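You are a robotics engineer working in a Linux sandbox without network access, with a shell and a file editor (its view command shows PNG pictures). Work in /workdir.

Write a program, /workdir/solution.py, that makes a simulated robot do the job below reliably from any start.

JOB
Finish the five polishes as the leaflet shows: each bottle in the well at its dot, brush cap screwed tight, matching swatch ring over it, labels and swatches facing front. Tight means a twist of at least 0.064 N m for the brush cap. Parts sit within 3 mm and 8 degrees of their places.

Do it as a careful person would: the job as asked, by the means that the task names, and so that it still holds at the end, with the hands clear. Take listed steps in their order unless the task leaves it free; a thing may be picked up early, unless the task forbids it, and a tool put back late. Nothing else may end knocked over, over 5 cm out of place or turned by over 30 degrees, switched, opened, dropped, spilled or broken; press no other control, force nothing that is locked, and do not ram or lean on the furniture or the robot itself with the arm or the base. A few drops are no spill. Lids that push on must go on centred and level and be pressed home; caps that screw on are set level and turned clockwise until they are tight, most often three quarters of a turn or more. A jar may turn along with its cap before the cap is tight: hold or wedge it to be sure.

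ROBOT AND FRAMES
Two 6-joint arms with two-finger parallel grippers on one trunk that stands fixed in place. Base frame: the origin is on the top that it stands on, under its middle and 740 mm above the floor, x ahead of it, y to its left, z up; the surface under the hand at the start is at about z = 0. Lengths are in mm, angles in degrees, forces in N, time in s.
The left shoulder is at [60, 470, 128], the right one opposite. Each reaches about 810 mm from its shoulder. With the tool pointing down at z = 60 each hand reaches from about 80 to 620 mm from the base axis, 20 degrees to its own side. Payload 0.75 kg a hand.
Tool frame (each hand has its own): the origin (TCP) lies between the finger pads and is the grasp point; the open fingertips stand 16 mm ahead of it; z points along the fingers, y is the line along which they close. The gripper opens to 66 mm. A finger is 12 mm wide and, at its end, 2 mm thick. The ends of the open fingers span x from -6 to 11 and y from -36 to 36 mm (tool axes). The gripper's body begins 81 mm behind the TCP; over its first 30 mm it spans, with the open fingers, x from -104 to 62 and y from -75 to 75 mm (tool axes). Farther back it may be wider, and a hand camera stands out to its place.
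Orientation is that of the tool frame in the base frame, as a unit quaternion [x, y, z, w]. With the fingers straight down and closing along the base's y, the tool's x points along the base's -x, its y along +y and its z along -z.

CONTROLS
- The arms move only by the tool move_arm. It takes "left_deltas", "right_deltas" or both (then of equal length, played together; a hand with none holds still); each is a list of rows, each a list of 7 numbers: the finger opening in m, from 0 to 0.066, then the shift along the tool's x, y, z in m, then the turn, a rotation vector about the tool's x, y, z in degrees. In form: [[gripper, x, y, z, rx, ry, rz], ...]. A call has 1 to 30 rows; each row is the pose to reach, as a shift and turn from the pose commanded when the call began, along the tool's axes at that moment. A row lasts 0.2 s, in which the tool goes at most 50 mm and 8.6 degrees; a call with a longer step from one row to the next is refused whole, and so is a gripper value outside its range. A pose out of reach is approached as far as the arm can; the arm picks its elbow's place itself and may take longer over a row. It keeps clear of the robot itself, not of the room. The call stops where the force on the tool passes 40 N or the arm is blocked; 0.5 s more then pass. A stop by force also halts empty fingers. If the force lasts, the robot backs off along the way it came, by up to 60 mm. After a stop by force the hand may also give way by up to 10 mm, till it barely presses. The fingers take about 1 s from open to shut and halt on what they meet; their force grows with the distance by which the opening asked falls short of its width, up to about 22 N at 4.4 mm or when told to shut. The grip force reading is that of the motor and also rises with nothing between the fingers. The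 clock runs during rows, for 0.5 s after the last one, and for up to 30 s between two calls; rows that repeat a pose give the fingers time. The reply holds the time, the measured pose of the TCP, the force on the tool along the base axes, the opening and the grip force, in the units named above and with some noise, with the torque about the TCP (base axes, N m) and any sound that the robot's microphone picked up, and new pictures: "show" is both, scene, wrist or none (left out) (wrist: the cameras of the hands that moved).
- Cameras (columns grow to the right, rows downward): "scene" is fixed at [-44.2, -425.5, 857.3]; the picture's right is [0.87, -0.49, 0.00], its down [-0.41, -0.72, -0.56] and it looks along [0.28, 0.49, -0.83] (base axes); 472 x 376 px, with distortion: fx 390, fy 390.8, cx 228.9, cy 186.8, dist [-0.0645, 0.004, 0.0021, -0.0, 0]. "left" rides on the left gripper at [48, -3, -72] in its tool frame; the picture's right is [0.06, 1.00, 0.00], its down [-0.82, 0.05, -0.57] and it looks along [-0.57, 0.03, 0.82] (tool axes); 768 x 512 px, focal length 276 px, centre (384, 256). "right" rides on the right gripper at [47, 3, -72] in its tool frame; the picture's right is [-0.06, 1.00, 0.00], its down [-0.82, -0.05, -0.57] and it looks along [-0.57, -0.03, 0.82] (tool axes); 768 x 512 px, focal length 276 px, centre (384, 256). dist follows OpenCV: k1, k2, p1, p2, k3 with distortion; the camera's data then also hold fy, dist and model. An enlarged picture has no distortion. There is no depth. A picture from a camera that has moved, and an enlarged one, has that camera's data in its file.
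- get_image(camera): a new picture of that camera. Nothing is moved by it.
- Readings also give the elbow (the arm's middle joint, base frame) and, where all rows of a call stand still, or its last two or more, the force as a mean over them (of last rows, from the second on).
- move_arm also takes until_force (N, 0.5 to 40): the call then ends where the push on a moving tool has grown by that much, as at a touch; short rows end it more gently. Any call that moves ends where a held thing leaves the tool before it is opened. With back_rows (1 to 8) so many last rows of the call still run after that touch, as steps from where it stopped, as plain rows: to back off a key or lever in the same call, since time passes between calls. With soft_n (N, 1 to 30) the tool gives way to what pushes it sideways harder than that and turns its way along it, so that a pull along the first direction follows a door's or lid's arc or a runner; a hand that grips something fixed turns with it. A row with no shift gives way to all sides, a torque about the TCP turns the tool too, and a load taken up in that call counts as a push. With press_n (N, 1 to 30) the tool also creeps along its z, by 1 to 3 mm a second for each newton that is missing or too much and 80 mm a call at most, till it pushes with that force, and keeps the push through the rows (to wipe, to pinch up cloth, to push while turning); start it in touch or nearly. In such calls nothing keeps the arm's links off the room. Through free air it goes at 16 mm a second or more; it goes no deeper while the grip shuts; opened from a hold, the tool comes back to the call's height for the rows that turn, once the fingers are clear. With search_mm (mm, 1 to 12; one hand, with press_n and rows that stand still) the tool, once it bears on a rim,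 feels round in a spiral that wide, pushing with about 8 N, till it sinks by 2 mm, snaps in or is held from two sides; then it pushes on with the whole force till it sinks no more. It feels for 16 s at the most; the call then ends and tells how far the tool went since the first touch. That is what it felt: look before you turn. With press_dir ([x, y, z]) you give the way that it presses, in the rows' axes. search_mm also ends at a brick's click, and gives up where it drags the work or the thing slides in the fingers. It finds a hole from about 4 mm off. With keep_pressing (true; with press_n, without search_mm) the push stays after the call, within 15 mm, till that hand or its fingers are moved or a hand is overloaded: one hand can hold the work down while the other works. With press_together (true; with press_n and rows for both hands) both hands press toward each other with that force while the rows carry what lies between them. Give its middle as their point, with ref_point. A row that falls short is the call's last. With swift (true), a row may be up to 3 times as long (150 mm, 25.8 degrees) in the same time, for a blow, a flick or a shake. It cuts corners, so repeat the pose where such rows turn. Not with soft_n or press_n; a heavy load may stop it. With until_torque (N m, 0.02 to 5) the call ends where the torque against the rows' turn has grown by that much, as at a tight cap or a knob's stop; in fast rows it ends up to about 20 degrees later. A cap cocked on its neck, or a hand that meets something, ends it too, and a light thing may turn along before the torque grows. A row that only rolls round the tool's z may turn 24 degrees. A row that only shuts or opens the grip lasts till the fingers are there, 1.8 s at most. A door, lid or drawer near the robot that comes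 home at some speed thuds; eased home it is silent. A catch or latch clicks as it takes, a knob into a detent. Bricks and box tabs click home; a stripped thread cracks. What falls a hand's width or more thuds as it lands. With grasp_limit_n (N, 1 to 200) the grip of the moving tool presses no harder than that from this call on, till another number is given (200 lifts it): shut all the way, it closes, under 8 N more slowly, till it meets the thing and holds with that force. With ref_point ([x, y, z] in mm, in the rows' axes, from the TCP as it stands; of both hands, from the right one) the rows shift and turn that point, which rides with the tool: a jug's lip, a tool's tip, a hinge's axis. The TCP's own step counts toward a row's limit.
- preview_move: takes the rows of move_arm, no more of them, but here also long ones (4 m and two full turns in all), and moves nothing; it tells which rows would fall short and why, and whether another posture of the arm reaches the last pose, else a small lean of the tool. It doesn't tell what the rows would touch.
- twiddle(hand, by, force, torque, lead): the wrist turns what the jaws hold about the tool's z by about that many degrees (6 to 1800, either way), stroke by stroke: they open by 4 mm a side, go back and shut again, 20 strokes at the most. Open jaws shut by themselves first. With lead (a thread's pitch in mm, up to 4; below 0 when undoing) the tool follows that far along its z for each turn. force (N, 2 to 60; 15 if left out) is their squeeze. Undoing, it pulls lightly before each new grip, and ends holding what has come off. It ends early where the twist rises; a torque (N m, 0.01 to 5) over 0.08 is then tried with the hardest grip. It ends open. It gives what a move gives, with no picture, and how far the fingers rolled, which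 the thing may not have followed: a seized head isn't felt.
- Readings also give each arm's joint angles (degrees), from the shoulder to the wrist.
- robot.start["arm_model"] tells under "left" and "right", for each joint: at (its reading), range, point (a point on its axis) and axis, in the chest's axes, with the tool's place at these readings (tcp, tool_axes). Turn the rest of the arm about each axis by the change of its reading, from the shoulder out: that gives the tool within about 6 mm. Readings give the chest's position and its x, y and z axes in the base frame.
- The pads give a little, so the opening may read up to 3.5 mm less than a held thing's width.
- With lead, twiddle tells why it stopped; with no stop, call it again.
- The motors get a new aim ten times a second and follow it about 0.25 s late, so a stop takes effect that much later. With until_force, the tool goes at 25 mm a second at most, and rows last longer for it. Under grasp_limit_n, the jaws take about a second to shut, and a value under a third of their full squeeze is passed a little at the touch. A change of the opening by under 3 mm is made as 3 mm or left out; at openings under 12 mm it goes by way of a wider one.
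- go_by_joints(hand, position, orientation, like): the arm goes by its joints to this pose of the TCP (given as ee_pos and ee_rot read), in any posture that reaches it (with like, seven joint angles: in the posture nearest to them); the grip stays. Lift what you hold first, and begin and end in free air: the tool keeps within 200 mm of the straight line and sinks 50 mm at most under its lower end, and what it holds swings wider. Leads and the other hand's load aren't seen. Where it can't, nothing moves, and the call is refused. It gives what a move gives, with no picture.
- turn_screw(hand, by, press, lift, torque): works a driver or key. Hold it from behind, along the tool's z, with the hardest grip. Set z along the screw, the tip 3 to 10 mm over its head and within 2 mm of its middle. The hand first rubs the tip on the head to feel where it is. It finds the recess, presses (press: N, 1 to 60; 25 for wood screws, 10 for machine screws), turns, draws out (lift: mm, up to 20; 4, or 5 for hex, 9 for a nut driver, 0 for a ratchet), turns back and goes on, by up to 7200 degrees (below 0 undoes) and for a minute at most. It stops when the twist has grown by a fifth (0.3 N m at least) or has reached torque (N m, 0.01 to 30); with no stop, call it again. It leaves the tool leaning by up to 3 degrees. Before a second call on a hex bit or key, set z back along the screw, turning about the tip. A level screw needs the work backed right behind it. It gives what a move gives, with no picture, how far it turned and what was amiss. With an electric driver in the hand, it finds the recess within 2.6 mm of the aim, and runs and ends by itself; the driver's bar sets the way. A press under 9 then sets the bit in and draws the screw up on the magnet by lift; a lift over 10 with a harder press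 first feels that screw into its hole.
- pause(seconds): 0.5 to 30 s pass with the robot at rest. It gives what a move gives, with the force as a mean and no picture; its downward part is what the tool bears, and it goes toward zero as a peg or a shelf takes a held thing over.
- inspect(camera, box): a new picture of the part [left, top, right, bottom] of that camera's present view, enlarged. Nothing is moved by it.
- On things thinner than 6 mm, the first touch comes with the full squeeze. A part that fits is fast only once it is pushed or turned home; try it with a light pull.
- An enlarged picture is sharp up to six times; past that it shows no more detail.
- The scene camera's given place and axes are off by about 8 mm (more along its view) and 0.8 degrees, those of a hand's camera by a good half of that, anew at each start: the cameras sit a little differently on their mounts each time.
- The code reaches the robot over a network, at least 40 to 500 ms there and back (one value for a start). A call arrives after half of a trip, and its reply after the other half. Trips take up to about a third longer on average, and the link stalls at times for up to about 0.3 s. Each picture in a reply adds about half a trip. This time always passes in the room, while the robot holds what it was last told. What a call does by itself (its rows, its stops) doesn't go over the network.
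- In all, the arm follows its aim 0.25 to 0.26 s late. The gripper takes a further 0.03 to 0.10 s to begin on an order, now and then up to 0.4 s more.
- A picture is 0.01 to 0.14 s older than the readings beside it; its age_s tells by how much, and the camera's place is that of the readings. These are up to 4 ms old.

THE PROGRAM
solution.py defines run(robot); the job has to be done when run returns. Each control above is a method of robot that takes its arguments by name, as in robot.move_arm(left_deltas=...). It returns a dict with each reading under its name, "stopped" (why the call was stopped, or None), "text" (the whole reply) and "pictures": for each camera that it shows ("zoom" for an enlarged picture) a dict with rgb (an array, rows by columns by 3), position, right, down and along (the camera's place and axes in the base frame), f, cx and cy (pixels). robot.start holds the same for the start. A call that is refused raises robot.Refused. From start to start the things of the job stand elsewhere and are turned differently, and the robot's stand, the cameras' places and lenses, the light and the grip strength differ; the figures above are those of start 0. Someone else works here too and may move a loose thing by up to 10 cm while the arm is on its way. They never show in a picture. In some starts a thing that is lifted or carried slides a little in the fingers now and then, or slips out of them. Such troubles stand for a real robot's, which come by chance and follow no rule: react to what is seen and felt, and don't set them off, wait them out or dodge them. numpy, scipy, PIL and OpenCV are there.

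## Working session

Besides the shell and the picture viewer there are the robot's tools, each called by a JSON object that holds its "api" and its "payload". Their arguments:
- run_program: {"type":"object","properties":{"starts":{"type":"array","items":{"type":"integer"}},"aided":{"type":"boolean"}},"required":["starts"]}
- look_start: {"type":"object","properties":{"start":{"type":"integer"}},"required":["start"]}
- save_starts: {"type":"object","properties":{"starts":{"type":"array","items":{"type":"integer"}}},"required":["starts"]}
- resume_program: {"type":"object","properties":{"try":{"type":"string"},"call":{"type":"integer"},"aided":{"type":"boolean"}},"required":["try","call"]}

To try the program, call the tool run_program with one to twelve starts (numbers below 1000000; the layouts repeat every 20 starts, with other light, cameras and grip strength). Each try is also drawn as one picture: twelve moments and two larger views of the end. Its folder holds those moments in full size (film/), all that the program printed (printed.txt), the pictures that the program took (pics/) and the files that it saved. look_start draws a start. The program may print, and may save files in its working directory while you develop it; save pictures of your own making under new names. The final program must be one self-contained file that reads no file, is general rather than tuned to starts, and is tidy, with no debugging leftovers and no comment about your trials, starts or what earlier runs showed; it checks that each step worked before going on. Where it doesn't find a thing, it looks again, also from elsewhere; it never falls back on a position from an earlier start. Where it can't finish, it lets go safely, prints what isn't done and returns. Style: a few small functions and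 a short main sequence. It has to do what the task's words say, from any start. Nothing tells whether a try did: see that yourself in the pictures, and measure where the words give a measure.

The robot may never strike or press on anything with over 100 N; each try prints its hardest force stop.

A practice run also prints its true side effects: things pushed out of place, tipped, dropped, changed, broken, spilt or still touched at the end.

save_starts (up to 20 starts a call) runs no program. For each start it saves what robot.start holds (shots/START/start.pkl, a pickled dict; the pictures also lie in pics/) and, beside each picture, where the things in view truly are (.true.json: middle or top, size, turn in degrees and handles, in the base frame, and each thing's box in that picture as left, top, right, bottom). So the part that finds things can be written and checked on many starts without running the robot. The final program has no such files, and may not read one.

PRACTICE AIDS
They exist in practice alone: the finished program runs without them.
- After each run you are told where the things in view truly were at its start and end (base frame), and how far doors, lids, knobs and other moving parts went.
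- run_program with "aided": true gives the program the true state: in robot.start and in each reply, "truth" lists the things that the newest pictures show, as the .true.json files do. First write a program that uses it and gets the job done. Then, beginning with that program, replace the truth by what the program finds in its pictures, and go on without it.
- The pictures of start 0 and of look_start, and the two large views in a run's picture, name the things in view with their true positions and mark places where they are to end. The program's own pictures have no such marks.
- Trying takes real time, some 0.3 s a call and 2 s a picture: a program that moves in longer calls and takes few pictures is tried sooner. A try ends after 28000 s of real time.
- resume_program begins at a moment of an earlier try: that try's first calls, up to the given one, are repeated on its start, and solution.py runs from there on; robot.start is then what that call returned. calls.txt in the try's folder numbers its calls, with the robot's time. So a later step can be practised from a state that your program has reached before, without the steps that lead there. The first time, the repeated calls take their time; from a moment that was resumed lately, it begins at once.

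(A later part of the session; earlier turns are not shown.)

```bash
cd /workdir; cat src/e_job.py
```

```text
# ---------------------------------------------------------------- handling

def over(tool, height):
    """The tool's pose drawn up by this much in the plane between its fingers."""
    up = np.array([0, 0, 1]) - tool[2, 1] * tool[:3, 1]
    return frame(up / norm(up) * height) @ tool


def aside(tool, distance):
    """The tool's pose shifted toward its camera's side; less so the more it leans that way already."""
    side = tool[:3, 0] * (1, 1, 0)
    return frame(side / norm(side) * distance * max(0, 1 - tilt_of(tool @ DOWN) / 35)) @ tool


def holding(arm, part):
    return -3.7 < arm.gap - part.shape.width < 3


def see_in_hand(arm, view, floor=-np.inf):
    """Measures where the part now sits between the pads. What is under the floor is hidden."""
    part, expected, pad = arm.held, arm.carried, arm.pose @ frame(arm.held.shape.pad)
    if not holding(arm, part):
        raise Trouble(f"the {part} has slipped out")
    shape = HeldCap if part.shape is Cap else seen_as(part.shape, arm.hold @ DOWN)
    if shape is not HeldCap:
        view = copy.copy(view)
        view.clear = np.pad(np.ones(np.subtract(view.clear.shape, 6), "f4"), 3)

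    def fitted(guess):
        return refine(view, shape, guess, (2, .5, 2, .7, 2, 1.5), floor, 3, .2, pad)

    poses = [pad @ frame(turn=(0, pitch, 0)) @ inv(pad) @ expected for pitch in span(20, 2)]
    shifts = grid(span(8.4, .6), [0], span(9, .6)) @ pad[:3, :3].T
    still, slid = fitted(expected), fitted(match(view, shape, poses, shifts, floor=floor, least=.2))
    pose, fit = slid if slid[1] > still[1] + .05 else still
    pose = face_swatch(view, pose, view.paint(part.colour, 12)) if shape is Ring else pose
    DBG.fit(view, shape, pose, fit, floor)  #DBG
    DBG.note('in hand', part, still[1], slid[1], offset(expected, pose))  #DBG
    if fit > .5:
        arm.hold = inv(pose) @ arm.pose
    part.pose = arm.carried


def grab(bench, arm, part, hold):
    """Takes hold of the part, after a last look at it from just above."""
    arm.opening = Fingers.open
    for _ in range(2):
        bench.go(arm, over(part.tool(hold), 44))
        view, expected = arm.look(part.middle, 2), part.middle
        if not any(bench.see(view, part, reach, [turned(part.pose, expected, yaw) for yaw in (-7, 7)]) for reach in (8, 25)):
            part.lose(expected)
            raise Trouble(f"the {part} is no longer where it was")
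        if part.shape is Bottle and norm(part.middle - expected) > 15:
            part.front_known = False
        if norm(part.middle - expected) < 9:
            break
    cost, tool = part.approach(arm, hold, bench.obstacles(part))
    if cost == np.inf:
        raise Trouble(f"there is no room for that grasp of the {part}")
    pinch(arm, part, tool, hold)
    arm.held, arm.hold = part, hold @ frame(offset(part.pose @ hold, arm.pose)[:3] * (1, 0, 1))


def pinch(arm, part, tool, hold):
    """Lowers the fingers round the part and shuts them."""
    arm.grip(part.opening)
    if norm(overhang(tool)) > .1:
        arm.shift(over(tool, 44))
    top = put(part.pose, part.shape.solids[0])[:, 2].max()
    arm.settle(over(tool, top + 4 - put(tool, (0, 0, Fingers.tip))[2]), 1.5)
    if part.lies and part.shape is Cap:
        scoop(arm, tool, part.tool(hold))
    else:
        arm.shift(tool, 4)
        arm.settle(tool, 1)
    arm.grip(0)
    DBG.note('gap', arm.gap, offset(tool, arm.pose))  #DBG
    if not holding(arm, part):
        raise Trouble(f"the fingers have missed the {part}")


def scoop(arm, tool, righted):
    """Goes down to the ground round a lying cap. A rolled hand then rights itself, which rolls the cap off the wall."""
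    arm.shift(over(tool, -1), 3, touching=True)
    DBG.note('scoop', np.degrees(np.arcsin(tool[2, 1])), offset(tool, arm.pose), arm.reply[arm.side + '_force'])  #DBG
    DBG.peek(arm)  #DBG
    if norm(overhang(tool)) > .1:
        arm.opening = Cap.width + 3
        arm.shift(frame(35 * overhang(tool)) @ righted, 3, touching=True)
        DBG.note('swept', offset(frame(35 * overhang(tool)) @ righted, arm.pose), arm.reply[arm.side + '_force'])  #DBG
        DBG.peek(arm)  #DBG


def hover(bench, arm, goal, height, zoom=2):
    """Carries the part to a little over the goal, and gives a view of both."""
    bench.go(arm, aside(raised(goal @ arm.hold, height), -20 * (arm.held.shape is Ring)))
    view = arm.look(np.vstack([put(arm.pose, arm.load), put(goal, (0, 0, -25))]), zoom)
    see_in_hand(arm, view)
    return view


def lower(arm, goal, entry, end, tries=1, point=(0, 0, 0)):
    """Lowers the part to this end height over the goal. At the entry height that point of it has to slip in.

    Further tries aim a little beside the goal, first toward the shoulder, for the arm tends to reach too far.
    """
    tool, point = goal @ arm.hold, put(inv(arm.hold), point)
    inward = bearing(arm.chain.shoulder - goal[:3, 3]) + LUCK.uniform(-4, 4) * arm.doubt
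    for k in range(tries):
        aim = frame(put(spin(inward + 120 * (k - 1)), (1.7 if k else 0, 0, 0))) @ tool
        arm.shift(raised(aim, entry + 4), 6)
        arm.settle(raised(aim, entry + 4), 1, point)
        trial = max(entry - 9, end)
        arm.shift(raised(aim, trial), 3, touching=True)
        DBG.note('lowered', trial, put(arm.pose, point) - put(raised(aim, trial), point), arm.reply[arm.side + '_force'])  #DBG
        if (put(arm.pose, point) - put(aim, point))[2] < max(trial, 0) + 5:
            if trial > end:
                arm.shift(raised(tool, end), 3, touching=True)
                DBG.note('lowered', end, put(arm.pose, point) - put(raised(tool, end), point), arm.reply[arm.side + '_force'])  #DBG
            return
    raise Trouble(f"the {arm.held} does not go in")


def release(arm):
    """Lets go, draws back and gives a view of the part."""
    part, arm.held.pose = arm.held, arm.carried
    arm.grip(part.shape.width + 10)
    arm.held = None
    return step_back(arm, part)


def step_back(arm, part):
    above = arm.within_reach(raised(arm.pose, 44))
    arm.shift(above, 8)
    arm.opening = Fingers.open
    arm.shift(arm.within_reach(aside(arm.aloft(above, arm.load), 30)), 8)
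    return arm.look(part.middle, 2)


def set_down(bench, arm, place):
    part = arm.held
    hover(bench, arm, place, 15, 1.5)
    lower(arm, place, 0, -4)
    if not bench.see(release(arm), part, 8):
        part.lose(place[:3, 3])


def pick_up(bench, part, goals):
    """Lifts the part with the hand and grasp that take it to the goals most easily, or to a place on the way."""
    bench.search([part])
    if part.pose is None:
        raise Trouble(f"the {part} is nowhere to be seen")
    bench.read_label(part)
    cost, arm, hold = np.inf, None, None
    for ends in bench.stages(part, goals):
        cost, arm, hold = min((cost, arm, hold), bench.plan(part, ends), key=cost_of)
        if cost < 60:
            break
    if arm is None:
        raise Trouble(f"neither hand can take the {part}")
    DBG.note('PLAN', part, len(ends), cost, arm.side, 'lean', tilt_of(hold @ DOWN), arm.joints(part.tool(hold)))  #DBG
    grab(bench, arm, part, hold)
    arm.shift(arm.within_reach(over(arm.pose, 35)), 6)
    return arm


def grasp_in_place(bench, part):
    _, arm, hold = bench.plan(part, [(0, part.pose)])
    if arm is None:
        raise Trouble(f"neither hand can take the {part}")
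    return arm, hold


def next_stop(bench, arm, stages):
    """The easiest end for the held part in the first of these stages that the hand can reach, and that stage."""
    for ends in stages:
        cost, end = easiest_end(arm, arm.held.shape, arm.pose, arm.hold, ends, bench.obstacles())
        if end is not None:
            DBG.note('END', cost, end[:3, 3], tilt_of(end), arm.joints(end @ arm.hold))  #DBG
            return end, ends
    raise Trouble(f"the hand can take the {arm.held} nowhere")


def fetch(bench, part, goal):
    """Gets the part into a hand that can take it to the goal, by way of the table if need be.

    Gives the arm and the goal, which for a cap is turned to suit the hand.
    """
    goals = [(0, goal @ spin(turn)) for turn in (Cap.turns if part.shape is Cap else [0])]
    for _ in range(5):
        arm = next((arm for arm in bench.arms if arm.held is part), None) or pick_up(bench, part, goals)
        end, stage = next_stop(bench, arm, bench.stages(part, goals))
        if stage is goals:
            return arm, end
        set_down(bench, arm, end)
    raise Trouble(f"the {part} can't be brought to its place")


def recover(bench):
    """Draws the hands up from whatever they touch, and notes what they have dropped."""
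    for arm in bench.arms:
        if arm.held and not holding(arm, arm.held):
            arm.held.lose(arm.pose[:3, 3])
            arm.held = None
        if not arm.held and arm.gap < 40:
            arm.grip(arm.gap + 10)
        arm.shift(arm.within_reach(arm.aloft(arm.pose, arm.load)), 8)


def leave(bench, arm):
    """Lays down what the hand still holds, and parks it."""
    part = arm.held
    if part:
        stages = ([(0, place @ spin(turn)) for place in bench.free_places(part, tilt) for turn in part.shape.turns]
                  for tilt in ((90, 65, 0) if part.shape is Cap else (0, 90)))
        set_down(bench, arm, next_stop(bench, arm, stages)[0])
    bench.park(arm)


# ---------------------------------------------------------------- the leaflet's steps

def require(bench, arm, seen):
    """A place in the rack that isn't seen where it was has moved with the rack."""
    if not seen:
        bench.move_rack(on_table(bench.search_rack(arm)[2]))
        raise Trouble("the rack is not as it was")


def confirmed(bench, polish, part, test, view=None):
    """Tells whether the part passes the test, in the view at hand or else in one from the front."""
    if view and test(bench, view, polish):
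        return True
    view = bench.look_at_front(polish)
    if test(bench, view, polish):
        return True
    if not bench.see(view, part, 8):
        part.lose(part.middle)
    return False


def bottle_sits(bench, view, polish):
    """Tells whether the view shows the bottle down in its well, its label to the front."""
    bench.see_rack(view)
    if not bench.see(view, polish.bottle, 8):
        return False
    bench.see_label(view, polish.bottle)
    DBG.note('BOTTLE', offset(bench.well(polish), polish.bottle.pose))  #DBG
    return (abs(offset(bench.well(polish), polish.bottle.pose)) < (3.5, 3.5, 3.5, 4, 4, 7)).all()


def stand_bottle(bench, polish):
    bottle, depth = polish.bottle, Rack.half[2] - Rack.floor
    arm, goal = fetch(bench, bottle, level(bench.well(polish)))
    require(bench, arm, bench.see_rack(hover(bench, arm, goal, depth + 14, 1.3)))
    lower(arm, level(bench.well(polish)), depth, -2, tries=4)
    if not confirmed(bench, polish, bottle, bottle_sits, release(arm)):
        raise Trouble("the bottle does not sit right in its well")


def see_neck(bench, view, polish):
    """The top of the neck, as it is unless the brush tips the bottle; None if the view doesn't show the bottle."""
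    well, bottle = level(bench.well(polish)), polish.bottle
    last = frame((*np.clip(offset(well, bottle.pose)[:2], -8, 8), 0), (0, 0, np.clip(yaw_of(inv(well) @ bottle.pose), -5, 5)))
    bottle.pose = well @ last
    if not bench.see(view, bottle, 6, [well]):
        return None
    return put(level(bottle.pose) if tilt_of(bottle.pose) > 2 else bottle.pose, (0, 0, Bottle.neck))


def rim_height(bench, view, polish):
    """How high the cap's rim is over the bottle's shoulder; infinite unless the view shows the cap upright there."""
    bench.see_rack(view)
    polish.cap.pose = level(bench.well(polish, Bottle.height + 5))
    seen = bench.see(view, polish.cap, 10)
    DBG.note('RIM', offset(bench.well(polish, Bottle.height), polish.cap.pose), tilt_of(polish.cap.pose))  #DBG
    return offset(bench.well(polish, Bottle.height), polish.cap.pose)[2] if seen and tilt_of(polish.cap.pose) < 4 else np.inf


def cap_is_on(bench, view, polish):
    return rim_height(bench, view, polish) < Bottle.neck - Bottle.height - 1.5


def cap_is_down(bench, view, polish):
    return rim_height(bench, view, polish) < 3.5


def neck_aim(view, neck, felt):
    """Where to set the cap next. The heights felt so far tell the neck's depth in the view; the aim spirals out."""
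    ray = (neck - view.camera[:3, 3]) / norm(neck - view.camera[:3, 3])
    higher = np.clip(np.median(felt) - neck[2], -3, 3) if felt else 0
    spiral = put(spin(137.5 * len(felt)), (.3 * np.sqrt(max(len(felt) - 3, 0)), 0, 0))
    return neck + ray * higher * ray[2] / (ray[2] ** 2 + .1) + spiral


def peck(bench, arm, polish):
    """Sets the cap lightly on the neck, again and again, till it slips over it. Its brush is in the bottle.

    Once on, the cap holds the bottle and would lift it, so the hand rises only after a look or a clear miss.
    """
    felt = []
    for _ in range(40):
        view = arm.look(put(arm.carried, [(0, 0, -30), (0, 0, 15)]), 3)
        see_in_hand(arm, view, bench.well(polish, Bottle.neck)[2, 3])
        above = rim_over_shoulder(view, arm.carried, polish.colour) - (Bottle.neck - Bottle.height)
        DBG.note('hovering', above, 'tilt', tilt_of(arm.carried))  #DBG
        if above < -2.5:
            return
        if above < 3:
            arm.nod(9 - above)
            continue
        neck = see_neck(bench, view, polish)
        if neck is None or norm((arm.carried[:3, 3] - neck)[:2]) > 5:
            raise Trouble("the brush has missed the bottle")
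        if len(felt) == 14 or tilt_of(polish.bottle.pose) > 6:
            break
        aim = neck_aim(view, neck, felt)
        if tilt_of(arm.carried) > 2.5:
            arm.shift(frame(aim + (0, 0, 9), (0, 0, yaw_of(arm.carried))) @ arm.hold, 3)
        arm.line_up(inv(arm.hold)[:3, 3], aim)
        with suppress(Trouble):
            arm.nod(aim[2] - 6 - arm.carried[2, 3])
        felt.append(arm.carried[2, 3])
        DBG.note('PECK', len(felt), arm.carried[:3, 3] - aim, 'aim', aim - neck)  #DBG
        if felt[-1] > aim[2] - 1.2:
            arm.nod(9)
    raise Trouble("the cap does not slip over the neck")


def choose_cap(bench, polish):
    """The cap that is in a hand or on this bottle already, or else the free one that is easiest to take."""
    taken = [other.cap for other in bench.polishes if other is not polish]
    free = [cap for cap in bench.caps if cap not in taken]
    if all(cap.pose is None for cap in free):
        bench.search(free[:1])
    free = [cap for cap in free if cap.pose is not None]
    if not free:
        raise Trouble("there is no cap to be seen")
    return min(free, key=lambda cap: (cap in bench.resting() and not on_neck(bench, polish, cap), cap.lies, -cap.pose[1, 3]))


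def on_neck(bench, polish, cap):
    return cap in bench.resting() and norm(offset(bench.well(polish, Bottle.neck), cap.pose)[:3]) < 14


def seat_cap(bench, polish):
    cap = polish.cap = choose_cap(bench, polish)
    if on_neck(bench, polish, cap):
        arm, hold = grasp_in_place(bench, cap)
        grab(bench, arm, cap, hold)
    else:
        arm, goal = fetch(bench, cap, level(bench.well(polish, Bottle.neck)))
        neck = see_neck(bench, hover(bench, arm, goal, Cap.brush + 9, 2.5), polish)
        require(bench, arm, neck is not None)
        goal[:3, 3] = neck
        lower(arm, goal, Cap.brush, 10, point=(0, 0, -Cap.brush))
    peck(bench, arm, polish)
    arm.nod(min(bench.well(polish, Bottle.neck - 8)[2, 3] - arm.carried[2, 3], -1))
    if not confirmed(bench, polish, cap, cap_is_on, release(arm)):
        raise Trouble("the cap has not slipped over the neck")


def tighten(arm, tool):
    """Turns the cap clockwise, stroke by stroke, till it twists back at the fingers. Tells whether it does."""
    for _ in range(4):
        arm.settle(tool, 1)
        arm.grip(0, force=16)
        if abs(arm.gap - Cap.width) > 3.7:
            break
        twist = arm.roll(280, 10, until_torque=.09)
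        DBG.note('stroke', arm.reply['stopped'], twist, arm.q[5], arm.gap, offset(tool, arm.pose)[:3])  #DBG
        tight = bool(arm.reply["stopped"]) and any(arm.roll(9, 3) > .095 for _ in range(3))
        DBG.note('  then', tight, arm.reply[arm.side + '_torque'][2], arm.q[5], arm.gap, offset(tool, arm.pose)[:3])  #DBG
        arm.grip(Cap.width + 9)
        if tight:
            return True
        arm.roll(arm.joints(tool)[5] - arm.q[5], 20)
    arm.grip(Cap.width + 9)
    return False


def screw_cap(bench, polish):
    if polish.fault and not confirmed(bench, polish, polish.cap, cap_is_on):
        seat_cap(bench, polish)
    cap = polish.cap
    arm = min(bench.arms, key=lambda arm: norm(arm.chain.shoulder - cap.middle))

    def wound_back():
        tool = arm.within_reach(frame(cap.middle - (0, 0, Cap.height / 2)) @ grasp(Cap, 0, 0, (0, 0, 6)))
        return arm.posed(np.r_[arm.joints(tool)[:5], -150])

    arm.opening = Fingers.open
    bench.go(arm, raised(wound_back(), 42))
    require(bench, arm, bench.see(arm.look(cap.middle, 2.5), cap, 10))
    arm.grip(Cap.width + 9)
    arm.shift(wound_back(), 5)
    tight = tighten(arm, wound_back())
    view = step_back(arm, cap)
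    if not (tight and confirmed(bench, polish, cap, cap_is_down, view)):
        raise Trouble("the cap is not screwed down tight")


def ring_goal(bench, polish):
    """The ring's place on the bottle's shoulder. Tightening has turned the bottle by the play that it has in its well."""
    return level(bench.well(polish, Bottle.height)) @ spin(-1.5)


def ring_is_on(bench, polish):
    """Looks from the front whether the ring lies on the bottle's shoulder, and notes how it is turned."""
    view = bench.look_at_front(polish)
    bench.see_rack(view)
    goal = ring_goal(bench, polish)
    view = view.without([put(goal, Cap.body[Cap.body[:, 2] > 0])])
    pose, fit = track(view, Ring, view.paint(polish.colour, 12), [goal], 2.5, (2, 2, .5, .3, .3, 4), least=.3)
    white = sample(view.paint("white"), view.pixels(put(pose, grid((-11.2, 11.2), (-4, -2, 0, 2), [Ring.height])))).mean()
    DBG.note('RING', fit, white, offset(goal, pose))  #DBG
    if fit * min(1, 2 * white) < .5 or norm(offset(goal, pose)[:3]) > 4:
        return False
    polish.ring.pose = pose
    return True


def drop_ring(bench, polish):
    ring, cap = polish.ring, polish.cap
    arm, goal = fetch(bench, ring, ring_goal(bench, polish))
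    require(bench, arm, bench.see(hover(bench, arm, goal, Cap.height + 13), cap))
    goal[:3, 3] = put(cap.pose, (0, 0, Cap.height)) - (0, 0, Cap.height + 1)
    lower(arm, goal, Cap.height + 1, -1, tries=3)
    release(arm)
    ring.lose(goal[:3, 3])


def turn_ring(bench, polish, angle):
    """Turns the ring clockwise where it lies. If lifted, it could jam on the cap and take the bottle along."""
    ring, cap = polish.ring, polish.cap
    arm, hold = grasp_in_place(bench, ring)
    arm.opening = Fingers.open
    bench.go(arm, over(ring.pose @ hold, 44))
    require(bench, arm, bench.see(arm.look(cap.middle, 2), cap, 10))
    ring.pose[:2, 3] = cap.middle[:2]
    pinch(arm, ring, ring.pose @ hold, hold)
    arm.roll(angle, 3)
    arm.grip(ring.opening)
    step_back(arm, ring)


def hang_ring(bench, polish):
    ring = polish.ring
    may_be_on = ring.pose is None or ring in bench.resting() and norm(offset(ring_goal(bench, polish), ring.pose)[:2]) < 20
    if not (may_be_on and ring_is_on(bench, polish)):
        drop_ring(bench, polish)
        if not ring_is_on(bench, polish):
            raise Trouble("the ring is not down on its bottle")
    for _ in range(3):
        angle = offset(ring_goal(bench, polish), ring.pose)[5]
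        if abs(angle) < 4.5:
            return
        turn_ring(bench, polish, angle)
        if not ring_is_on(bench, polish):
            break
    raise Trouble("the swatch does not face the front")


def attempt(bench, step, polish):
    """Tries the step a few times, each time with more chance in the choice of ways. Tells whether it has worked."""
    for doubt in (0, 0, 5, 10, 15):
        bench.left.doubt = bench.right.doubt = doubt
        try:
            if polish.fault:
                recover(bench)
            DBG.note('=====', step.__name__, polish.colour)  #DBG
            step(bench, polish)
            polish.fault = None
            return True
        except (Trouble, bench.left.robot.Refused) as trouble:
            polish.fault = str(trouble)
            DBG.note('TROUBLE', trouble)  #DBG
    clear_hands(bench)
    return False


def work_through(bench, step, polishes):
    """Does the step for each polish that is in order so far. One that it fails with is put off till after the others."""
    queue = [polish for polish in polishes if polish.fault is None]
    for _ in range(3):
        queue = [polish for polish in queue if not attempt(bench, step, polish)]


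def clear_hands(bench):
    for arm in bench.arms:
        for _ in range(3):
            try:
                recover(bench)
                leave(bench, arm)
                break
            except (Trouble, arm.robot.Refused) as trouble:
                print(f"The {arm.side} hand is not clear yet: {trouble}")


def run(robot):
    bench = Bench(robot)
    DBG.bench = bench  #DBG
    try:
        bench.calibrate(bench.right)
        bench.calibrate(bench.left)
        bench.note_leaflet()
        from_left = sorted(bench.polishes, key=lambda polish: -bench.well(polish)[1, 3])
        bench.search(bench.bottles)
        work_through(bench, stand_bottle, from_left[::-1])
        bench.search(bench.caps + bench.rings)
        bench.note_holder()
        work_through(bench, seat_cap, from_left)
        work_through(bench, screw_cap, from_left[::-1])
        work_through(bench, hang_ring, from_left)
    except (Trouble, robot.Refused) as trouble:
        print(f"The job is not done: {trouble}")
    clear_hands(bench)
    for polish in bench.polishes:
        if polish.fault:
            print(f"The {polish.colour} polish is not done: {polish.fault}")
```

```bash
cd /workdir; cat src/d_bench.py
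```

```text
# ---------------------------------------------------------------- the bench and what stands on it

SURE = .6
LUCK = np.random.default_rng(0)


class Part:
    """A bottle, cap or ring. Its pose is None while it is still to be found."""

    def __init__(self, shape, colour, near):
        self.shape, self.colour, self.pose, self.near = shape, colour, None, near
        self.astray, self.front_known = False, shape is not Bottle

    def __str__(self):
        return f"{self.colour} {self.shape.name}"

    @property
    def middle(self):
        return put(self.pose, (0, 0, self.shape.height / 2))

    @property
    def lies(self):
        return tilt_of(self.pose) > 45

    @property
    def opening(self):
        return self.shape.width + (8 if self.lies and self.shape is Cap else 12)

    def lose(self, near):
        self.pose, self.near, self.astray, self.front_known = None, near[:2], True, self.shape is not Bottle

    def holds(self):
        shape = self.shape
        if not self.lies:
            return [grasp(shape, turn, lean, shape.pad) for lean in shape.leans for turn in shape.turns]
        holds = [grasp(shape, turn, lean, (3, 0, 8)) for lean in shape.lying_leans for turn in (0, 90, 180, 270)]
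        return [hold for hold in holds if tilt_of(self.pose @ hold @ DOWN) < 55 and abs((self.pose @ hold)[2, 1]) < .4]

    def tool(self, hold):
        """Where the tool goes to take the part. Beside a lying part the fingers stay above the ground."""
        tool = self.pose @ hold
        sunk = self.middle[2] - self.shape.width / 2 - put(tool, Fingers.bulk(self.opening))[:, 2].min()
        return tool @ frame((0, 0, max(sunk, 0) / tool[2, 2])) if self.lies else tool

    def approach(self, arm, hold, boxes):
        """The easiest way to get the fingers round the part, as (cost, tool). Round a cap they may roll off a wall."""
        may_roll = self.lies and self.shape is Cap and tilt_of(self.pose @ hold @ DOWN) < 15
        tools = [self.tool(spin(roll) @ hold) for roll in ((0, 12, -12, 23, -23) if may_roll else [0])]
        tools = [frame(4 * overhang(tool)) @ tool for tool in tools]
        load = put(inv(hold), self.shape.corners)
        squeeze = 8 if may_roll else 3
        return min(((strain(arm, tool, self.opening, boxes, load, squeeze), tool) for tool in tools), key=cost_of)


class Polish:
    def __init__(self, index, colour):
        self.index, self.colour, self.fault = index, colour, None
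        self.bottle, self.cap, self.ring = Part(Bottle, colour, (280, 310)), None, Part(Ring, colour, (280, -280))


def box(pose, corners):
    low, high = np.min(corners, axis=0), np.max(corners, axis=0)
    return inv(pose @ frame((low + high) / 2)), (high - low) / 2


def cost_of(way):
    return way[0]


def overhang(tool):
    """The level way from the higher finger to the lower one, times the sine of the hand's roll."""
    return -tool[:3, 1] * (1, 1, 0) * tool[2, 1]


def grasp(shape, turn, lean, pad):
    """The tool's pose in the frame of the part that it holds. It leans toward the side of its camera."""
    tool = spin(turn) @ DOWN @ frame(turn=(0, -lean, 0)) @ frame(np.negative(pad))
    return raised(tool, shape.tips - put(tool, Fingers.corners(0)[1:3])[:, 2].min())


def strain(arm, tool, opening, boxes, load, squeeze=3):
    """What speaks against the hand's going there: tight joints, little room and a lean. Infinite if it can't."""
    leeway = arm.leeway(tool)
    leeway = leeway if leeway < 0 else min(leeway, arm.leeway(arm.aloft(tool, load)))
    if leeway < 0 or tilt_of(tool @ DOWN) > 70:
        return np.inf
    bulk = Fingers.bulk(opening)
    points = put(tool, bulk)
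    room = (abs(points @ boxes[0][:, :3, :3].transpose(0, 2, 1) + boxes[0][:, None, :3, 3]) - boxes[1]).max(2).min()
    room = min(room, points[bulk[:, 2] < -40, 2].min() - BOARD)
    return np.inf if room < -squeeze else max(0, 14 - leeway) + 3 * max(0, 7 - room) + .2 * tilt_of(tool @ DOWN)


def easiest_end(arm, shape, start, hold, goals, boxes):
    """Of the goals, given as (cost, pose), the one that is easiest to take a held part to."""
    load = put(inv(hold), shape.corners)
    ends = [(cost + strain(arm, goal @ hold, shape.width + 8, boxes, load) + arm.doubt * LUCK.random()
             + abs(arm.joints(goal @ hold)[5] - arm.joints(start)[5]) / 90, goal) for cost, goal in goals]
    for cost, goal in sorted(ends, key=cost_of)[:3]:
        if cost < np.inf and arm.journey(start, goal @ hold, load) is not None:
            return cost, goal
    return np.inf, None


class Bench:
    """What is known of the table, and the ways to look at it."""

    def __init__(self, robot):
        self.rack, self.fixtures = None, []
        self.left, self.right = self.arms = Arm(robot, "left", self.headroom), Arm(robot, "right", self.headroom)
        self.polishes = [Polish(index, colour) for index, colour in enumerate(Rack.colours)]
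        self.bottles = [polish.bottle for polish in self.polishes]
        self.rings = [polish.ring for polish in self.polishes]
        self.caps = [Part(Cap, "gold", (280, -280)) for _ in self.polishes]
        self.parts = self.bottles + self.caps + self.rings

    def well(self, polish, height=0):
        return self.rack @ frame(Rack.wells[polish.index] + (0, 0, height))

    def resting(self):
        return [part for part in self.parts if part.pose is not None and part not in (self.left.held, self.right.held)]

    def headroom(self):
        tops = [part.pose[2, 3] + part.shape.height for part in self.resting() if part.shape is Cap]
        return max([60, *tops]) + 13

    def obstacles(self, apart_from=None):
        """Boxes round the camera pole, the arms' stands and everything seen."""
        boxes = [box(np.eye(4), [(-45, -45, 0), (45, 45, 900)]), *self.fixtures]
        boxes += [box(frame(arm.chain.shoulder), [(-60, -60, -130), (60, 60, 60)]) for arm in self.arms]
        if self.rack is not None:
            boxes.append(box(self.rack, [Rack.half * (-1, -1, 0), Rack.half]))
        boxes += [box(part.pose, solid) for part in self.resting() if part is not apart_from for solid in part.shape.solids]
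        return np.array([into for into, _ in boxes]), np.array([[half] for _, half in boxes])

    def plan(self, part, goals):
        """The easiest grasp that takes the part to one of the goals, as (cost, arm, hold)."""
        boxes, best = self.obstacles(part), (np.inf, None, None)
        picks = [(part.approach(arm, hold, boxes)[0] + arm.doubt * LUCK.random(), arm, hold)
                 for arm in self.arms for hold in part.holds()]
        for cost, arm, hold in sorted(picks, key=cost_of):
            if cost + (0 if part.lies else .2 * tilt_of(hold @ DOWN)) + 1 < best[0]:
                cost += easiest_end(arm, part.shape, part.tool(hold), hold, goals, boxes)[0]
                best = min(best, (cost, arm, hold), key=cost_of)
        return best

    def free_places(self, part, tilt):
        """Poses in which the part, tilted by so much, has the table to itself; the nearest come first."""
        intos, halves = self.obstacles(part)
        stance = lying(0, tilt) @ frame(-part.shape.corners.mean(0))
        stance = raised(stance, -put(stance, part.shape.corners)[:, 2].min())
        spots = sorted(grid((130, 185), (0, -70, 70, -150, 150), [0]), key=lambda spot: norm(spot - part.middle))
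        return [frame(spot, (0, 0, yaw)) @ stance for spot in spots for yaw in range(0, 360, 45 if tilt else 90)
                if (abs(intos @ (*spot, 1))[:, :3] - halves[:, 0]).max(1).min() > 38]

    def stages(self, part, goals):
        """The goals; then places to stand the part on the way there; then places to lay it on the way to those."""
        yield goals if part.front_known else []
        for tilt in {Bottle: (0, 90), Cap: (90,), Ring: (0,)}[part.shape]:
            there, places = copy.copy(part), []
            for there.pose in self.free_places(part, tilt)[:40]:
                places.append((min(self.plan(there, goals)[0], 200) + abs(there.pose[1, 3]) / 15, there.pose))
            yield places
            goals = places

    def park(self, arm):
        rest = frame((250, 400 * arm.sign, 210)) @ DOWN
        if norm((arm.pose - rest)[:3, 3]) > 30:
            arm.travel(rest)

    def go(self, arm, tool):
        """Takes the arm there, once the other one is out of its way."""
        other = self.right if arm is self.left else self.left
        if other.pose[1, 3] * other.sign < 290 or norm((other.pose - tool)[:2, 3]) < 280:
            self.park(other)
        arm.travel(arm.within_reach(tool))

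    def look_at(self, arm, point, height, yaws=(0, 45, -45, 90, -90), lean=0):
        """A view of the point from above, with the first of these yaws that the hand has room for; or None."""
        arm.opening = arm.opening if arm.held else Fingers.open
        for yaw in yaws:
            tool = frame(point, (0, 0, yaw)) @ DOWN @ frame(turn=(0, -lean, 0)) @ frame((0, 0, -height))
            tool = arm.within_reach(arm.aloft(tool, arm.load))
            if strain(arm, tool, Fingers.open, self.obstacles(), arm.load) < 25 and arm.journey(arm.pose, tool, arm.load):
                self.go(arm, tool)
                return arm.look()
        return None

    def look_at_front(self, polish):
        """A close view of the polish, if possible from the side of the dots."""
        well = level(self.well(polish))
        arm = min(self.arms, key=lambda arm: norm(arm.chain.shoulder - well[:3, 3]))
        for yaw in (0, 25, -25, 50, -50, 90, -90, 180):
            side = well @ spin(90 + yaw)
            if self.look_at(arm, put(side, (-25, 0, 0)), 120, [yaw_of(side)]):
                return arm.look(put(well, (0, 0, Bottle.neck)), 2.5)
        raise Trouble("the hand can't get a view of the polish")

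    def unhidden(self, view, part=None):
        """The view less the known parts, or less those that are nearer than this part."""
        def distance(other):
            return norm(put(other.pose, (0, 0, other.shape.height)) - view.camera[:3, 3])

        others = [other for other in self.parts if other.pose is not None and other is not part
                  and (part is None or distance(other) < distance(part))]
        return view.without(put(other.pose, solid) for other in others for solid in other.shape.solids
                            if view.scale(other.middle) < view.focal / 30)

    def see(self, view, part, reach=5, poses=()):
        """Updates the part's pose from the view. Tells whether it is still about where it was."""
        in_rack = (abs(put(inv(self.rack), part.pose[:3, 3])) < Rack.half + 40).all() and not part.lies
        paint = view.paint(part.colour, 0 if part.shape is Cap else 12)
        pose, fit = track(self.unhidden(view, part), part.shape, paint, [part.pose, *poses], reach,
                          LOOSE if in_rack else STANDING, Rack.half[2] + 1 if in_rack else -np.inf, .3)
        DBG.note('see', part, fit, offset(part.pose, pose))  #DBG
        part.pose = pose if fit > .45 else part.pose
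        return fit > .45

    def see_label(self, view, bottle):
        """Turns the bottle's pose so that its front is the face that shows the label, if one does."""
        for turn in () if bottle.lies else (0, 90, 180, 270):
            if label_share(self.unhidden(view, bottle), bottle.pose @ spin(turn)) > .55:
                bottle.pose, bottle.front_known = bottle.pose @ spin(turn), True
                return

    def see_rack(self, view):
        """Updates the rack's pose from the view. Tells whether it is still about where it was."""
        view = self.unhidden(view)
        pose = match(view, Rack, [self.rack @ spin(a) for a in span(2, 1)], grid(span(7, .7), span(7, .7), [0]))
        pose, fit = refine(view, Rack, pose, (3, 3, 2, .5, .5, 2), least=.13)
        DBG.fit(view, Rack, pose, fit, -9)  #DBG
        DBG.note('see rack', fit, offset(self.rack, pose))  #DBG
        if fit > .5:
            self.move_rack(pose)
        return fit > .5

    def move_rack(self, pose):
        """Enters the rack's new pose. The parts that it holds go with it."""
        for part in self.resting():
            if (abs(put(inv(self.rack), part.pose[:3, 3]))[:2] < Rack.half[:2]).all():
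                part.pose = level(pose) @ inv(level(self.rack)) @ part.pose
        self.rack = pose

    def search_rack(self, arm):
        """Looks over the middle of the table. Gives (joints, view, rack's pose)."""
        for y, x in grid((60, 150, 0), (280, 350, 210)):
            view = self.look_at(arm, (x, y * arm.sign, 0), 260)
            rack, fit = spot_rack(self.unhidden(view)) if view else (None, 0)
            if fit > SURE:
                return arm.q, view, rack
        raise Trouble("the rack is nowhere to be seen")

    def calibrate(self, arm):
        """Looks at the rack from several sides, which tells where hand and camera truly are."""
        sightings = [self.search_rack(arm)]
        rack = sightings[0][2]
        near_end = min(put(rack, [(-45, 0, 0), (45, 0, 0)]), key=lambda point: -point[1] * arm.sign) * (1, 1, 0)
        for height, yaw, lean in ((150, 0, 0), (125, -55, 0), (140, 50, 0), (130, 0, 20), (180, -25, 10), (180, 25, 0)):
            view = self.look_at(arm, near_end + (12, 0, 0), height, [yaw * arm.sign], lean)
            if view:
                pose, fit = spot_rack(view)
                sightings.append((arm.q, view, pose if fit > .75 else None))
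            if sum(pose is not None for _, _, pose in sightings) == 5:
                break
        rack = arm.calibrate(sightings)
        if self.rack is None or norm(offset(self.rack, rack) / (45, 45, 45, 6, 6, 6)) > 1:
            self.rack = rack
        arm.stand = self.rack @ inv(rack) @ arm.stand
        DBG.note('calibrated', arm.side, len(sightings), arm.errors, (arm.mount - arm.given_mount)[:3, 3], offset(np.eye(4), arm.stand), rack[:2, 3], yaw_of(rack))  #DBG

    def search(self, parts):
        """Looks over the table till these parts are found, beginning where they are most likely to be."""
        missing = [part for part in parts if part.pose is None]
        if not missing:
            return
        near = np.add(missing[0].near, (-20, 0))
        others = sorted(grid((160, 260, 360), span(420, 140)), key=lambda point: norm(point - near))
        for x, y in [near, *others]:
            arm = self.left if y > 0 else self.right
            view = self.look_at(arm, (x, y, 0), 200)
            if view:
                self.note_parts(view, missing)
                for part in [part for part in missing if part.pose is None and (part.astray or part.shape is Cap)][:1]:
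                    self.note_stray(arm, view, part)
            if all(part.pose is not None for part in parts):
                break
        for part in missing:
            part.astray = part.pose is None
        DBG.parts(parts)  #DBG

    def note_parts(self, view, parts):
        """Enters those of the missing parts that the view shows as they rest as a rule, and the labels that it shows."""
        for part in parts:
            if part.pose is None and not part.astray:
                pose, fit = spot(self.unhidden(view), part.shape, part.colour, [part.shape.stance], STANDING, 10)
                DBG.note('spot', part, fit, pose is not None and pose[:3, 3])  #DBG
                part.pose = pose if fit > SURE else None
        for part in parts:
            if part.pose is not None and not part.front_known and self.see(view, part, 4):
                self.see_label(view, part)

    def spot_stray(self, arm, part, point, zoom):
        """The part's pose and fit in an enlarged view of the point, however it lies."""
        pose, fit = spot(self.unhidden(arm.look(point, zoom)), part.shape, part.colour, part.shape.fallen, FALLEN, 2)
        DBG.note('stray', part, zoom, fit, pose is not None and (pose[:3, 3].round(), round(tilt_of(pose)), round(bearing(pose[:3, 2]))))  #DBG
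        return pose, fit

    def note_stray(self, arm, view, part):
        """Looks for the part among the patches of its colour, then at the likeliest from near by, along its length."""
        points = patches(self.unhidden(view), view.paint(part.colour), 25, part.shape.width)
        points = sorted(points, key=lambda point: norm(point[:2] - part.near))[:3]
        pose, fit = max([self.spot_stray(arm, part, point, 4) for point in points], key=lambda hit: hit[1], default=(0, 0))
        if fit < .38:
            return
        middle = put(pose, (0, 0, part.shape.height / 2))
        along = (bearing(pose[:3, 2]) + 90) % 180 - 90 if tilt_of(pose) > 45 else 0
        if self.look_at(arm, middle * (1, 1, 0), 130, (along, along - 180, 0, 45, -45)):
            pose, fit = self.spot_stray(arm, part, middle, 2.5)
            part.pose = pose if fit > (.5 if part.shape is Cap else .58) else None
        if part.pose is not None and part.astray:
            view = arm.look()
            for other in self.resting():
                if other is not part and norm(other.middle - part.middle) < 60:
                    self.see(view, other, 8)

    def note_leaflet(self):
        """Looks for the leaflet behind the rack, which the hands have to keep clear of."""
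        for x, y in grid((310, 260), (25, 100, -50)):
            view = self.look_at(self.left, (x, self.rack[1, 3] + y, 0), 260)
            pose, fit = spot_leaflet(view, self.rack) if view else (None, 0)
            DBG.note('leaflet', fit, view and pose[:3, 3])  #DBG
            if fit > .7:
                self.fixtures.append(box(pose, Leaflet.corners))
                return

    def note_holder(self):
        """The block that the caps stand in runs along their row, and may go on for one more hole at either end."""
        row = sorted((cap.pose[:3, 3] * (1, 1, 0) for cap in self.caps if cap.pose is not None and not cap.lies),
                     key=lambda point: point[1])
        if len(row) > 1:
            along = frame(row[0], (0, 0, bearing(row[-1] - row[0])))
            self.fixtures.append(box(along, [(-66, -14.5, 0), (norm(row[-1] - row[0]) + 66, 14.5, HOLDER)]))

    def read_label(self, bottle):
        """Looks at the bottle's faces in turn till one shows the label."""
        arm = self.left if bottle.pose[1, 3] > 0 else self.right
        for yaw in sorted(yaw_of(bottle.pose) % 90 + np.arange(-180, 180, 90), key=lambda yaw: -abs(yaw)):
            if bottle.front_known or bottle.lies:
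                return
            point = put(frame(bottle.pose[:3, 3], (0, 0, yaw)), (-25, 0, 0))
            view = self.look_at(arm, point, 115, (yaw, yaw + 30, yaw - 30))
            if view:
                self.note_parts(view, [other for other in self.bottles if other.pose is not None])
```

```bash
cd /workdir; cat src/c_arm.py; cat src/z_dbg.py
```

```text
# ---------------------------------------------------------------- arms

DOWN = frame(turn=(0, 180, 0))
WIDE_OPEN = Fingers.bulk(Fingers.open)


class Trouble(Exception):
    """A step has not gone as it should."""


def camera_of(picture):
    pose = frame(picture["position"])
    pose[:3, :3] = Rotation.from_matrix(np.c_[picture["right"], picture["down"], picture["along"]]).as_matrix()
    return pose


class Chain:
    """An arm's links. Joints: swing, upper arm from the vertical, elbow, forearm roll, wrist bend, tool roll."""
    low, high = np.array([-150, -60, 15, -150, 14, -168]), np.array([150, 79, 149, 150, 121, 168])

    def __init__(self, start, side):
        model = start["arm_model"][side]
        shoulder, elbow, wrist = np.array(model["point"])[[1, 3, 5]]
        self.shoulder = shoulder + start["chest position"]
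        self.upper, self.fore, self.hand = norm(np.diff([shoulder, elbow, wrist, model["tcp"]], axis=0), axis=1)

    def pose(self, q):
        return (frame(self.shoulder, (0, 0, q[0])) @ frame(turn=(0, q[1], 0)) @ frame((0, 0, self.upper), (0, q[2], 0))
                @ frame((0, 0, self.fore), (0, 0, q[3])) @ frame(turn=(0, q[4], 0))
                @ frame((0, 0, self.hand), (0, 0, q[5])))

    def joints(self, pose):
        x, y, z = put(pose, (0, 0, -self.hand)) - self.shoulder
        cosine = (x * x + y * y + z * z - self.upper ** 2 - self.fore ** 2) / (2 * self.upper * self.fore)
        bend = np.arccos(np.clip(cosine, -1, 1))
        lean = np.arctan2(np.hypot(x, y), z) - np.arctan2(self.fore * np.sin(bend), self.upper + self.fore * np.cos(bend))
        arm = np.degrees([np.arctan2(y, x), lean, bend])
        m = (spin(arm[0]) @ frame(turn=(0, arm[1] + arm[2], 0)))[:3, :3].T @ pose[:3, :3]
        return np.r_[arm, np.degrees([np.arctan2(m[1, 2], m[0, 2]), np.arccos(np.clip(m[2, 2], -1, 1)),
                                      np.arctan2(m[2, 1], -m[2, 0])])]

    def play(self, q):
        """How far each joint sags below its aim, and the dead band that friction adds either way."""
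        x, y, _ = self.pose(q)[:3, 3] - self.shoulder
        out = np.hypot(x, y) / 500
        return np.array([0, -.95 * out, -.75 * out, 0, 0, 0]), np.array([.11, .8 * out, .42, .19, .26, .1])


class Arm:
    """One arm with its camera. Its poses are true ones: the errors found by calibrate are taken out."""

    def __init__(self, robot, side, headroom):
        self.robot, self.side, self.sign, self.headroom = robot, side, 1 if side == "left" else -1, headroom
        self.chain = Chain(robot.start, side)
        self.errors, self.stand = np.zeros(6), np.eye(4)
        self.opening, self.held, self.hold, self.doubt = Fingers.open, None, None, 0
        self.read(robot.start)
        aim = self.chain.pose(self.q + self.chain.play(self.q)[0])
        self.aim = self.chain.joints(frame(aim[:3, 3], 5 * np.round(turn_of(aim @ DOWN) / 5)) @ DOWN)
        self.trim = np.zeros((2, 6))
        picture = robot.start["pictures"][side]
        self.given_mount = self.mount = inv(self.chain.pose(self.q)) @ camera_of(picture)
        self.lens = View(picture, np.eye(4))

    def read(self, reply):
        pose = frame(reply[self.side + "_ee_pos"])
        pose[:3, :3] = Rotation.from_quat(reply[self.side + "_ee_rot"]).as_matrix()
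        self.q, self.gap, self.reply = self.chain.joints(pose), reply[self.side + "_finger_gap"], reply

    @property
    def pose(self):
        return self.posed(self.q)

    @property
    def carried(self):
        """The pose of the part in the fingers."""
        return self.pose @ inv(self.hold)

    @property
    def load(self):
        return put(inv(self.hold), self.held.shape.corners) if self.held else np.zeros((0, 3))

    def posed(self, q):
        return self.stand @ self.chain.pose(q + self.errors)

    def joints(self, pose):
        return self.chain.joints(inv(self.stand) @ pose) - self.errors

    def leeway(self, pose):
        """Degrees left to the nearest joint limit; below 0 the pose is out of reach."""
        q = self.joints(pose)
        return min((q - Chain.low).min(), (Chain.high - q).min())

    def within_reach(self, pose):
        """The pose, its tool leaning toward the shoulder by as much as the arm needs to get there."""
        x, y, _ = pose[:3, 3] - self.chain.shoulder
        for lean in range(60):
            leaning = frame(pose[:3, 3], lean * np.array([y, -x, 0]) / np.hypot(x, y)) @ frame(-pose[:3, 3]) @ pose
            if self.joints(leaning)[2] >= Chain.low[2]:
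                return leaning
        return pose

    def aloft(self, pose, load):
        """The pose raised till hand and load pass over everything on the table."""
        return raised(pose, max(0, self.headroom() - put(pose, np.vstack([WIDE_OPEN, load]))[:, 2].min()))

    def upright(self, pose, load):
        """The pose over the same spot with the tool pointing down and its roll at the middle of its range."""
        outward = bearing(pose[:3, 3] - self.chain.shoulder)
        return self.within_reach(self.aloft(frame(pose[:3, 3], (0, 0, outward)) @ DOWN, load))

    def route(self, a, b, step=30):
        """Poses along the straight way from a to b, turning whichever way the wrist allows; None if neither does."""
        turn = b @ inv(a)
        yaw, shift = yaw_of(turn), b[:3, 3] - a[:3, 3]
        lean = turn_of(spin(-yaw) @ turn)
        for yaw in (yaw, yaw - np.copysign(360, yaw)):
            count = int(max(norm(shift) / step, np.hypot(yaw, norm(lean)) / 6.5)) + 1
            poses = [frame(a[:3, 3] + t * shift, (0, 0, t * yaw)) @ frame(turn=t * lean) @ frame(-a[:3, 3]) @ a
                     for t in np.arange(count + 1) / count]
            jumps = abs(np.diff([self.joints(pose) for pose in poses], axis=0)).max()
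            if jumps < 30 and min(map(self.leeway, poses[1:])) > min(self.leeway(a), 0) - 6:
                return poses[1:]
        return None

    def journey(self, a, b, load):
        """Poses that lead up from a, across and down to b; None if there is no such way."""
        start, end = (self.within_reach(self.aloft(pose, load)) for pose in (a, b))
        for via in ([], [start], [end], [start, end]):
            stops = [a, start, *(self.upright(pose, load) for pose in via), end, b]
            legs = [self.route(p, q) for p, q in zip(stops, stops[1:]) if abs(offset(p, q)).max() > .01]
            if None not in legs:
                return sum(legs, [])
        return None

    def travel(self, goal):
        poses = self.journey(self.pose, goal, self.load)
        if poses is None:
            raise Trouble(f"the {self.side} arm finds no way to {goal[:3, 3].round()}")
        self.follow(poses)

    def shift(self, goal, step=30, touching=False):
        """Straight to the goal."""
        self.follow(self.route(self.pose, goal, step) or [], touching)

    def follow(self, poses, touching=False):
        """Takes the tool through the poses, aiming past each by the joints' sag and friction.

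        What the joints still lack at the end of a free move trims the next moves in that direction.
        """
        for first in range(0, len(poses), 26):
            before, q, lag, aims, rising = self.q, self.q, self.aim - self.q, [], np.zeros(6, int)
            for pose in poses[first:first + 26]:
                goal = self.joints(pose)
                sag, band = self.chain.play(goal)
                rising = np.where(abs(goal - q) > .02, goal > q, rising)
                needed = sag + band * (2 * rising - 1) + self.trim[rising, range(6)]
                q, lag = goal, lag + np.clip(abs(goal - q) / .12, 0, 1) * (needed - lag)
                aims.append(q + lag)
            aim = self.aim  #DBG
            self.send(aims)
            DBG.move(self, before, aim, aims, q, touching)  #DBG
            if self.reply["stopped"]:
                raise Trouble(self.reply["stopped"])
            if not touching:
                lack = (q - self.q) * (abs(q - before) > .1)
                self.trim[rising, range(6)] += .45 * np.clip(lack, -.5, .5)
                self.trim = np.clip(self.trim + .4 * np.clip(lack - np.clip(lack, -.5, .5), -1, 1), -2, 2)

    def send(self, aims):
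        start, steps = self.chain.pose(self.aim), [np.zeros(6)]
        for self.aim in aims:
            step = offset(start, self.chain.pose(self.aim))
            if norm(step[3:] - steps[-1][3:]) > 8.4 or norm(step[:3] - steps[-1][:3]) > 49:
                steps.append((step + steps[-1]) / 2)
            steps.append(step)
        self.play_rows(steps[1:])

    def play_rows(self, steps, **options):
        rows = [[self.opening / 1000, *(float(x) / 1000 for x in step[:3]), *map(float, step[3:])] for step in steps]
        self.read(self.robot.move_arm(**{self.side + "_deltas": rows}, **options))
        if self.reply["stopped"]:
            self.aim = self.q + self.chain.play(self.q)[0]

    def settle(self, goal, within, point=(0, 0, 0)):
        """Moves to the goal, a few times if need be, till that point of the tool is this close to its place."""
        for attempt in range(5):
            miss = put(goal, point) - put(self.pose, point)
            if norm(miss[:2]) < within and abs(miss[2]) < 2.5 * within and norm(offset(goal, self.pose)[3:]) < 1:
                break
            self.shift(goal, 8)
        DBG.note('settle', attempt, put(goal, point) - put(self.pose, point))  #DBG

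    def steer(self, point, target):
        """The turns of the shoulder and of the wrist that take this point of the tool to the target."""
        def miss(turns):
            return np.r_[put(self.posed(self.q + (0, turns[0], 0, *turns[1:], 0)), point) - target, .2 * turns[1:]]

        turns = least_squares(miss, np.zeros(3)).x
        return np.array([0, turns[0], 0, 0, 0, 0]), np.array([0, 0, 0, *turns[1:], 0])

    def line_up(self, point, target):
        """Turns the wrist till the shoulder alone can take that point of the tool to the target.

        The big joints move in jerks, so that only one of them at a time keeps to a fine line.
        """
        for attempt in range(4):
            shoulder, wrist = self.steer(point, target)
            if norm((put(self.posed(self.q + shoulder), point) - target)[:2]) < .35:
                break
            self.follow([self.posed(self.q + wrist)])
        DBG.note('lined up', attempt, (put(self.posed(self.q + self.steer(point, target)[0]), point) - target)[:2], 'over', (put(self.pose, point) - target)[2])  #DBG

    def nod(self, rise):
        """Raises or lowers the tool by the shoulder alone."""
        shoulder = self.steer((0, 0, 0), raised(self.pose, rise)[:3, 3])[0]
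        self.follow([self.posed(self.q + shoulder * share) for share in (.4, .7, 1)], touching=rise < 0)

    def roll(self, angle, step, **options):
        """Turns the last joint alone. Gives the twist against a clockwise turn, in N m."""
        count = int(abs(angle) / step) + 1
        self.aim = self.aim + (0, 0, 0, 0, 0, angle)
        self.play_rows([(0, 0, 0, 0, 0, angle * (k + 1) / count) for k in range(count)], **options)
        return self.reply[self.side + "_torque"][2]

    def grip(self, opening, force=200):
        self.opening = opening
        self.play_rows(np.zeros((2, 6)), grasp_limit_n=force)

    def look(self, at=None, zoom=1):
        """A view from the hand's camera. Given points, it is enlarged round them, up to this zoom."""
        if at is None:
            picture = self.robot.get_image(camera=self.side)["pictures"][self.side]
        else:
            size = np.array(self.lens.rgb.shape[1::-1])
            pixels = self.lens.pixels(put(inv(self.pose @ self.mount), np.atleast_2d(at)))
            zoom = np.clip(min(size / (np.ptp(pixels, axis=0) + 30)), 1.1, zoom)
            half = size / zoom / 2
            middle = np.clip((pixels.min(0) + pixels.max(0)) / 2, half, size - half)
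            box = [int(edge) for edge in (*(middle - half), *(middle + half))]
            picture = self.robot.inspect(camera=self.side, box=box)["pictures"]["zoom"]
        self.q = self.chain.joints(camera_of(picture) @ inv(self.given_mount))
        view = View(picture, self.pose @ self.mount, zoom)
        view = view.without(put(self.pose, Fingers.shadow(self.gap) * (1, side, 1)) for side in (1, -1))
        DBG.view(self, view, picture)  #DBG
        return view

    def calibrate(self, sightings):
        """Finds the camera's true mount and the joints' errors from (joints, view, rack's pose) sightings.

        Gives the rack's pose.
        """
        self.mount = inv(spot_fingers([view for _, view, _ in sightings], self.given_mount)) @ self.given_mount
        seen = [(q, inv(view.camera) @ rack) for q, view, rack in sightings if rack is not None]
        rack = on_table(self.chain.pose(seen[0][0]) @ self.mount @ seen[0][1])
        slack = np.r_[1, 1, 1, 3, 3, 3, 40, 40, 3, .5, .5, 10, .4, .4, .8, .2, .2, .2]

        def misfit(x):
            mount, place = self.mount @ frame(x[12:15], x[15:]), rack @ frame(x[6:9], x[9:12])
            misses = [offset(self.chain.pose(q + x[:6]) @ mount, place @ inv(in_view)) for q, in_view in seen]
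            return np.r_[(np.array(misses) / (.5, .5, .5, .15, .15, .15)).ravel(), x / slack]

        x = least_squares(misfit, np.zeros(18), loss="soft_l1", f_scale=2).x
        DBG.note('misfit', np.sqrt((misfit(x)[:-18].reshape(-1, 6) ** 2).mean(1)))  #DBG
        self.errors, place = x[:6], rack @ frame(x[6:9], x[9:12])
        self.stand, self.mount = on_table(place) @ inv(place), self.mount @ frame(x[12:15], x[15:])
        return on_table(place)


import pickle, time, traceback
np.set_printoptions(precision=2, suppress=True, linewidth=200)
class DBG:
    f = open('log.txt', 'w'); views = []; moves = []; last = None; im = None; bench = None; t = 0; calls = 0; pecks = 0; sounds = []
    troubles = 0
    def note(*a):
        if a[0] == '=====' and DBG.troubles > 12: raise RuntimeError('enough troubles')
        DBG.troubles += a[0] == 'TROUBLE'
        print('%4.0f c%d v%d' % (DBG.t, DBG.calls, len(DBG.views) - 1), *[('%.2f' % x if isinstance(x, (float, np.floating)) else x) for x in a], file=DBG.f, flush=True)
    def parts(ps):
        for p in ps: DBG.note(' ', p, None if p.pose is None else (p.pose[:3, 3].round(), round(yaw_of(p.pose)), round(tilt_of(p.pose)), p.front_known))
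    def move(arm, before, aim, aims, q, touching):
        DBG.moves.append(dict(side=arm.side, before=before, aim=aim, aims=np.array(aims[-2:]), n=len(aims), goal=q, q=arm.q, touching=touching, t=DBG.t, stopped=arm.reply['stopped'], load=arm.held is not None, F=arm.reply[arm.side + '_force'], trim=arm.trim.copy()))
        if arm.reply['stopped']: DBG.note('STOPPED', arm.side, arm.reply['stopped'])
    def flush():
        if DBG.last is not None: cv2.imwrite('v%03d.jpg' % (len(DBG.views) - 1), DBG.im, [cv2.IMWRITE_JPEG_QUALITY, 85])
    def view(arm, view, picture):
        DBG.flush(); DBG.last = view.rgb; DBG.im = view.rgb[..., ::-1].copy(); b = DBG.bench
        DBG.views.append(dict(side=arm.side, camera=view.camera, tool=arm.pose, gap=arm.gap, call=DBG.calls, q=arm.q, zoom=view.zoom, lens={k: picture[k] for k in ('f', 'cx', 'cy')}, hold=arm.hold,
            held=arm.held and b.parts.index(arm.held), rack=b.rack, parts=[None if p.pose is None else p.pose.copy() for p in b.parts]))
    def fit(view, shape, pose, fit, floor):
        if view.rgb is not DBG.last or fit < .3: return
        uv = view.trace(pose, visible_edges(view, shape, pose, floor))[0]
        for u in uv[(sample(view.clear, uv) > .5)]: cv2.circle(DBG.im, tuple(int(a * 8) for a in u), 7, (0, 255, 0) if fit > .55 else (255, 128, 0), -1, cv2.LINE_AA, 3)
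    def peek(arm):
        q = arm.q; arm.look(arm.pose[:3, 3], 1.5); arm.q = q
class Counted:
    def __init__(s, r): s.r = r; s.start = r.start; s.Refused = r.Refused
    def __getattr__(s, n):
        def call(**k):
            out = getattr(s.r, n)(**k); DBG.calls += 1; DBG.t = out.get('t', DBG.t)
            for l in out.get('text', '').split('\n'):
                if any(w in l for w in ('sound', 'heard', 'thud', 'crack', 'click', 'out of reach', 'short')): DBG.note('TEXT', l[:160])
            return out
        return call
_run = run
def run(robot):
    try: _run(Counted(robot))
    except Exception: DBG.note(traceback.format_exc()); print(traceback.format_exc()[-600:])
    DBG.flush(); DBG.note('FINISHED cpu', time.process_time()); pickle.dump(dict(views=DBG.views, moves=DBG.moves), open('log.pkl', 'wb'))
```

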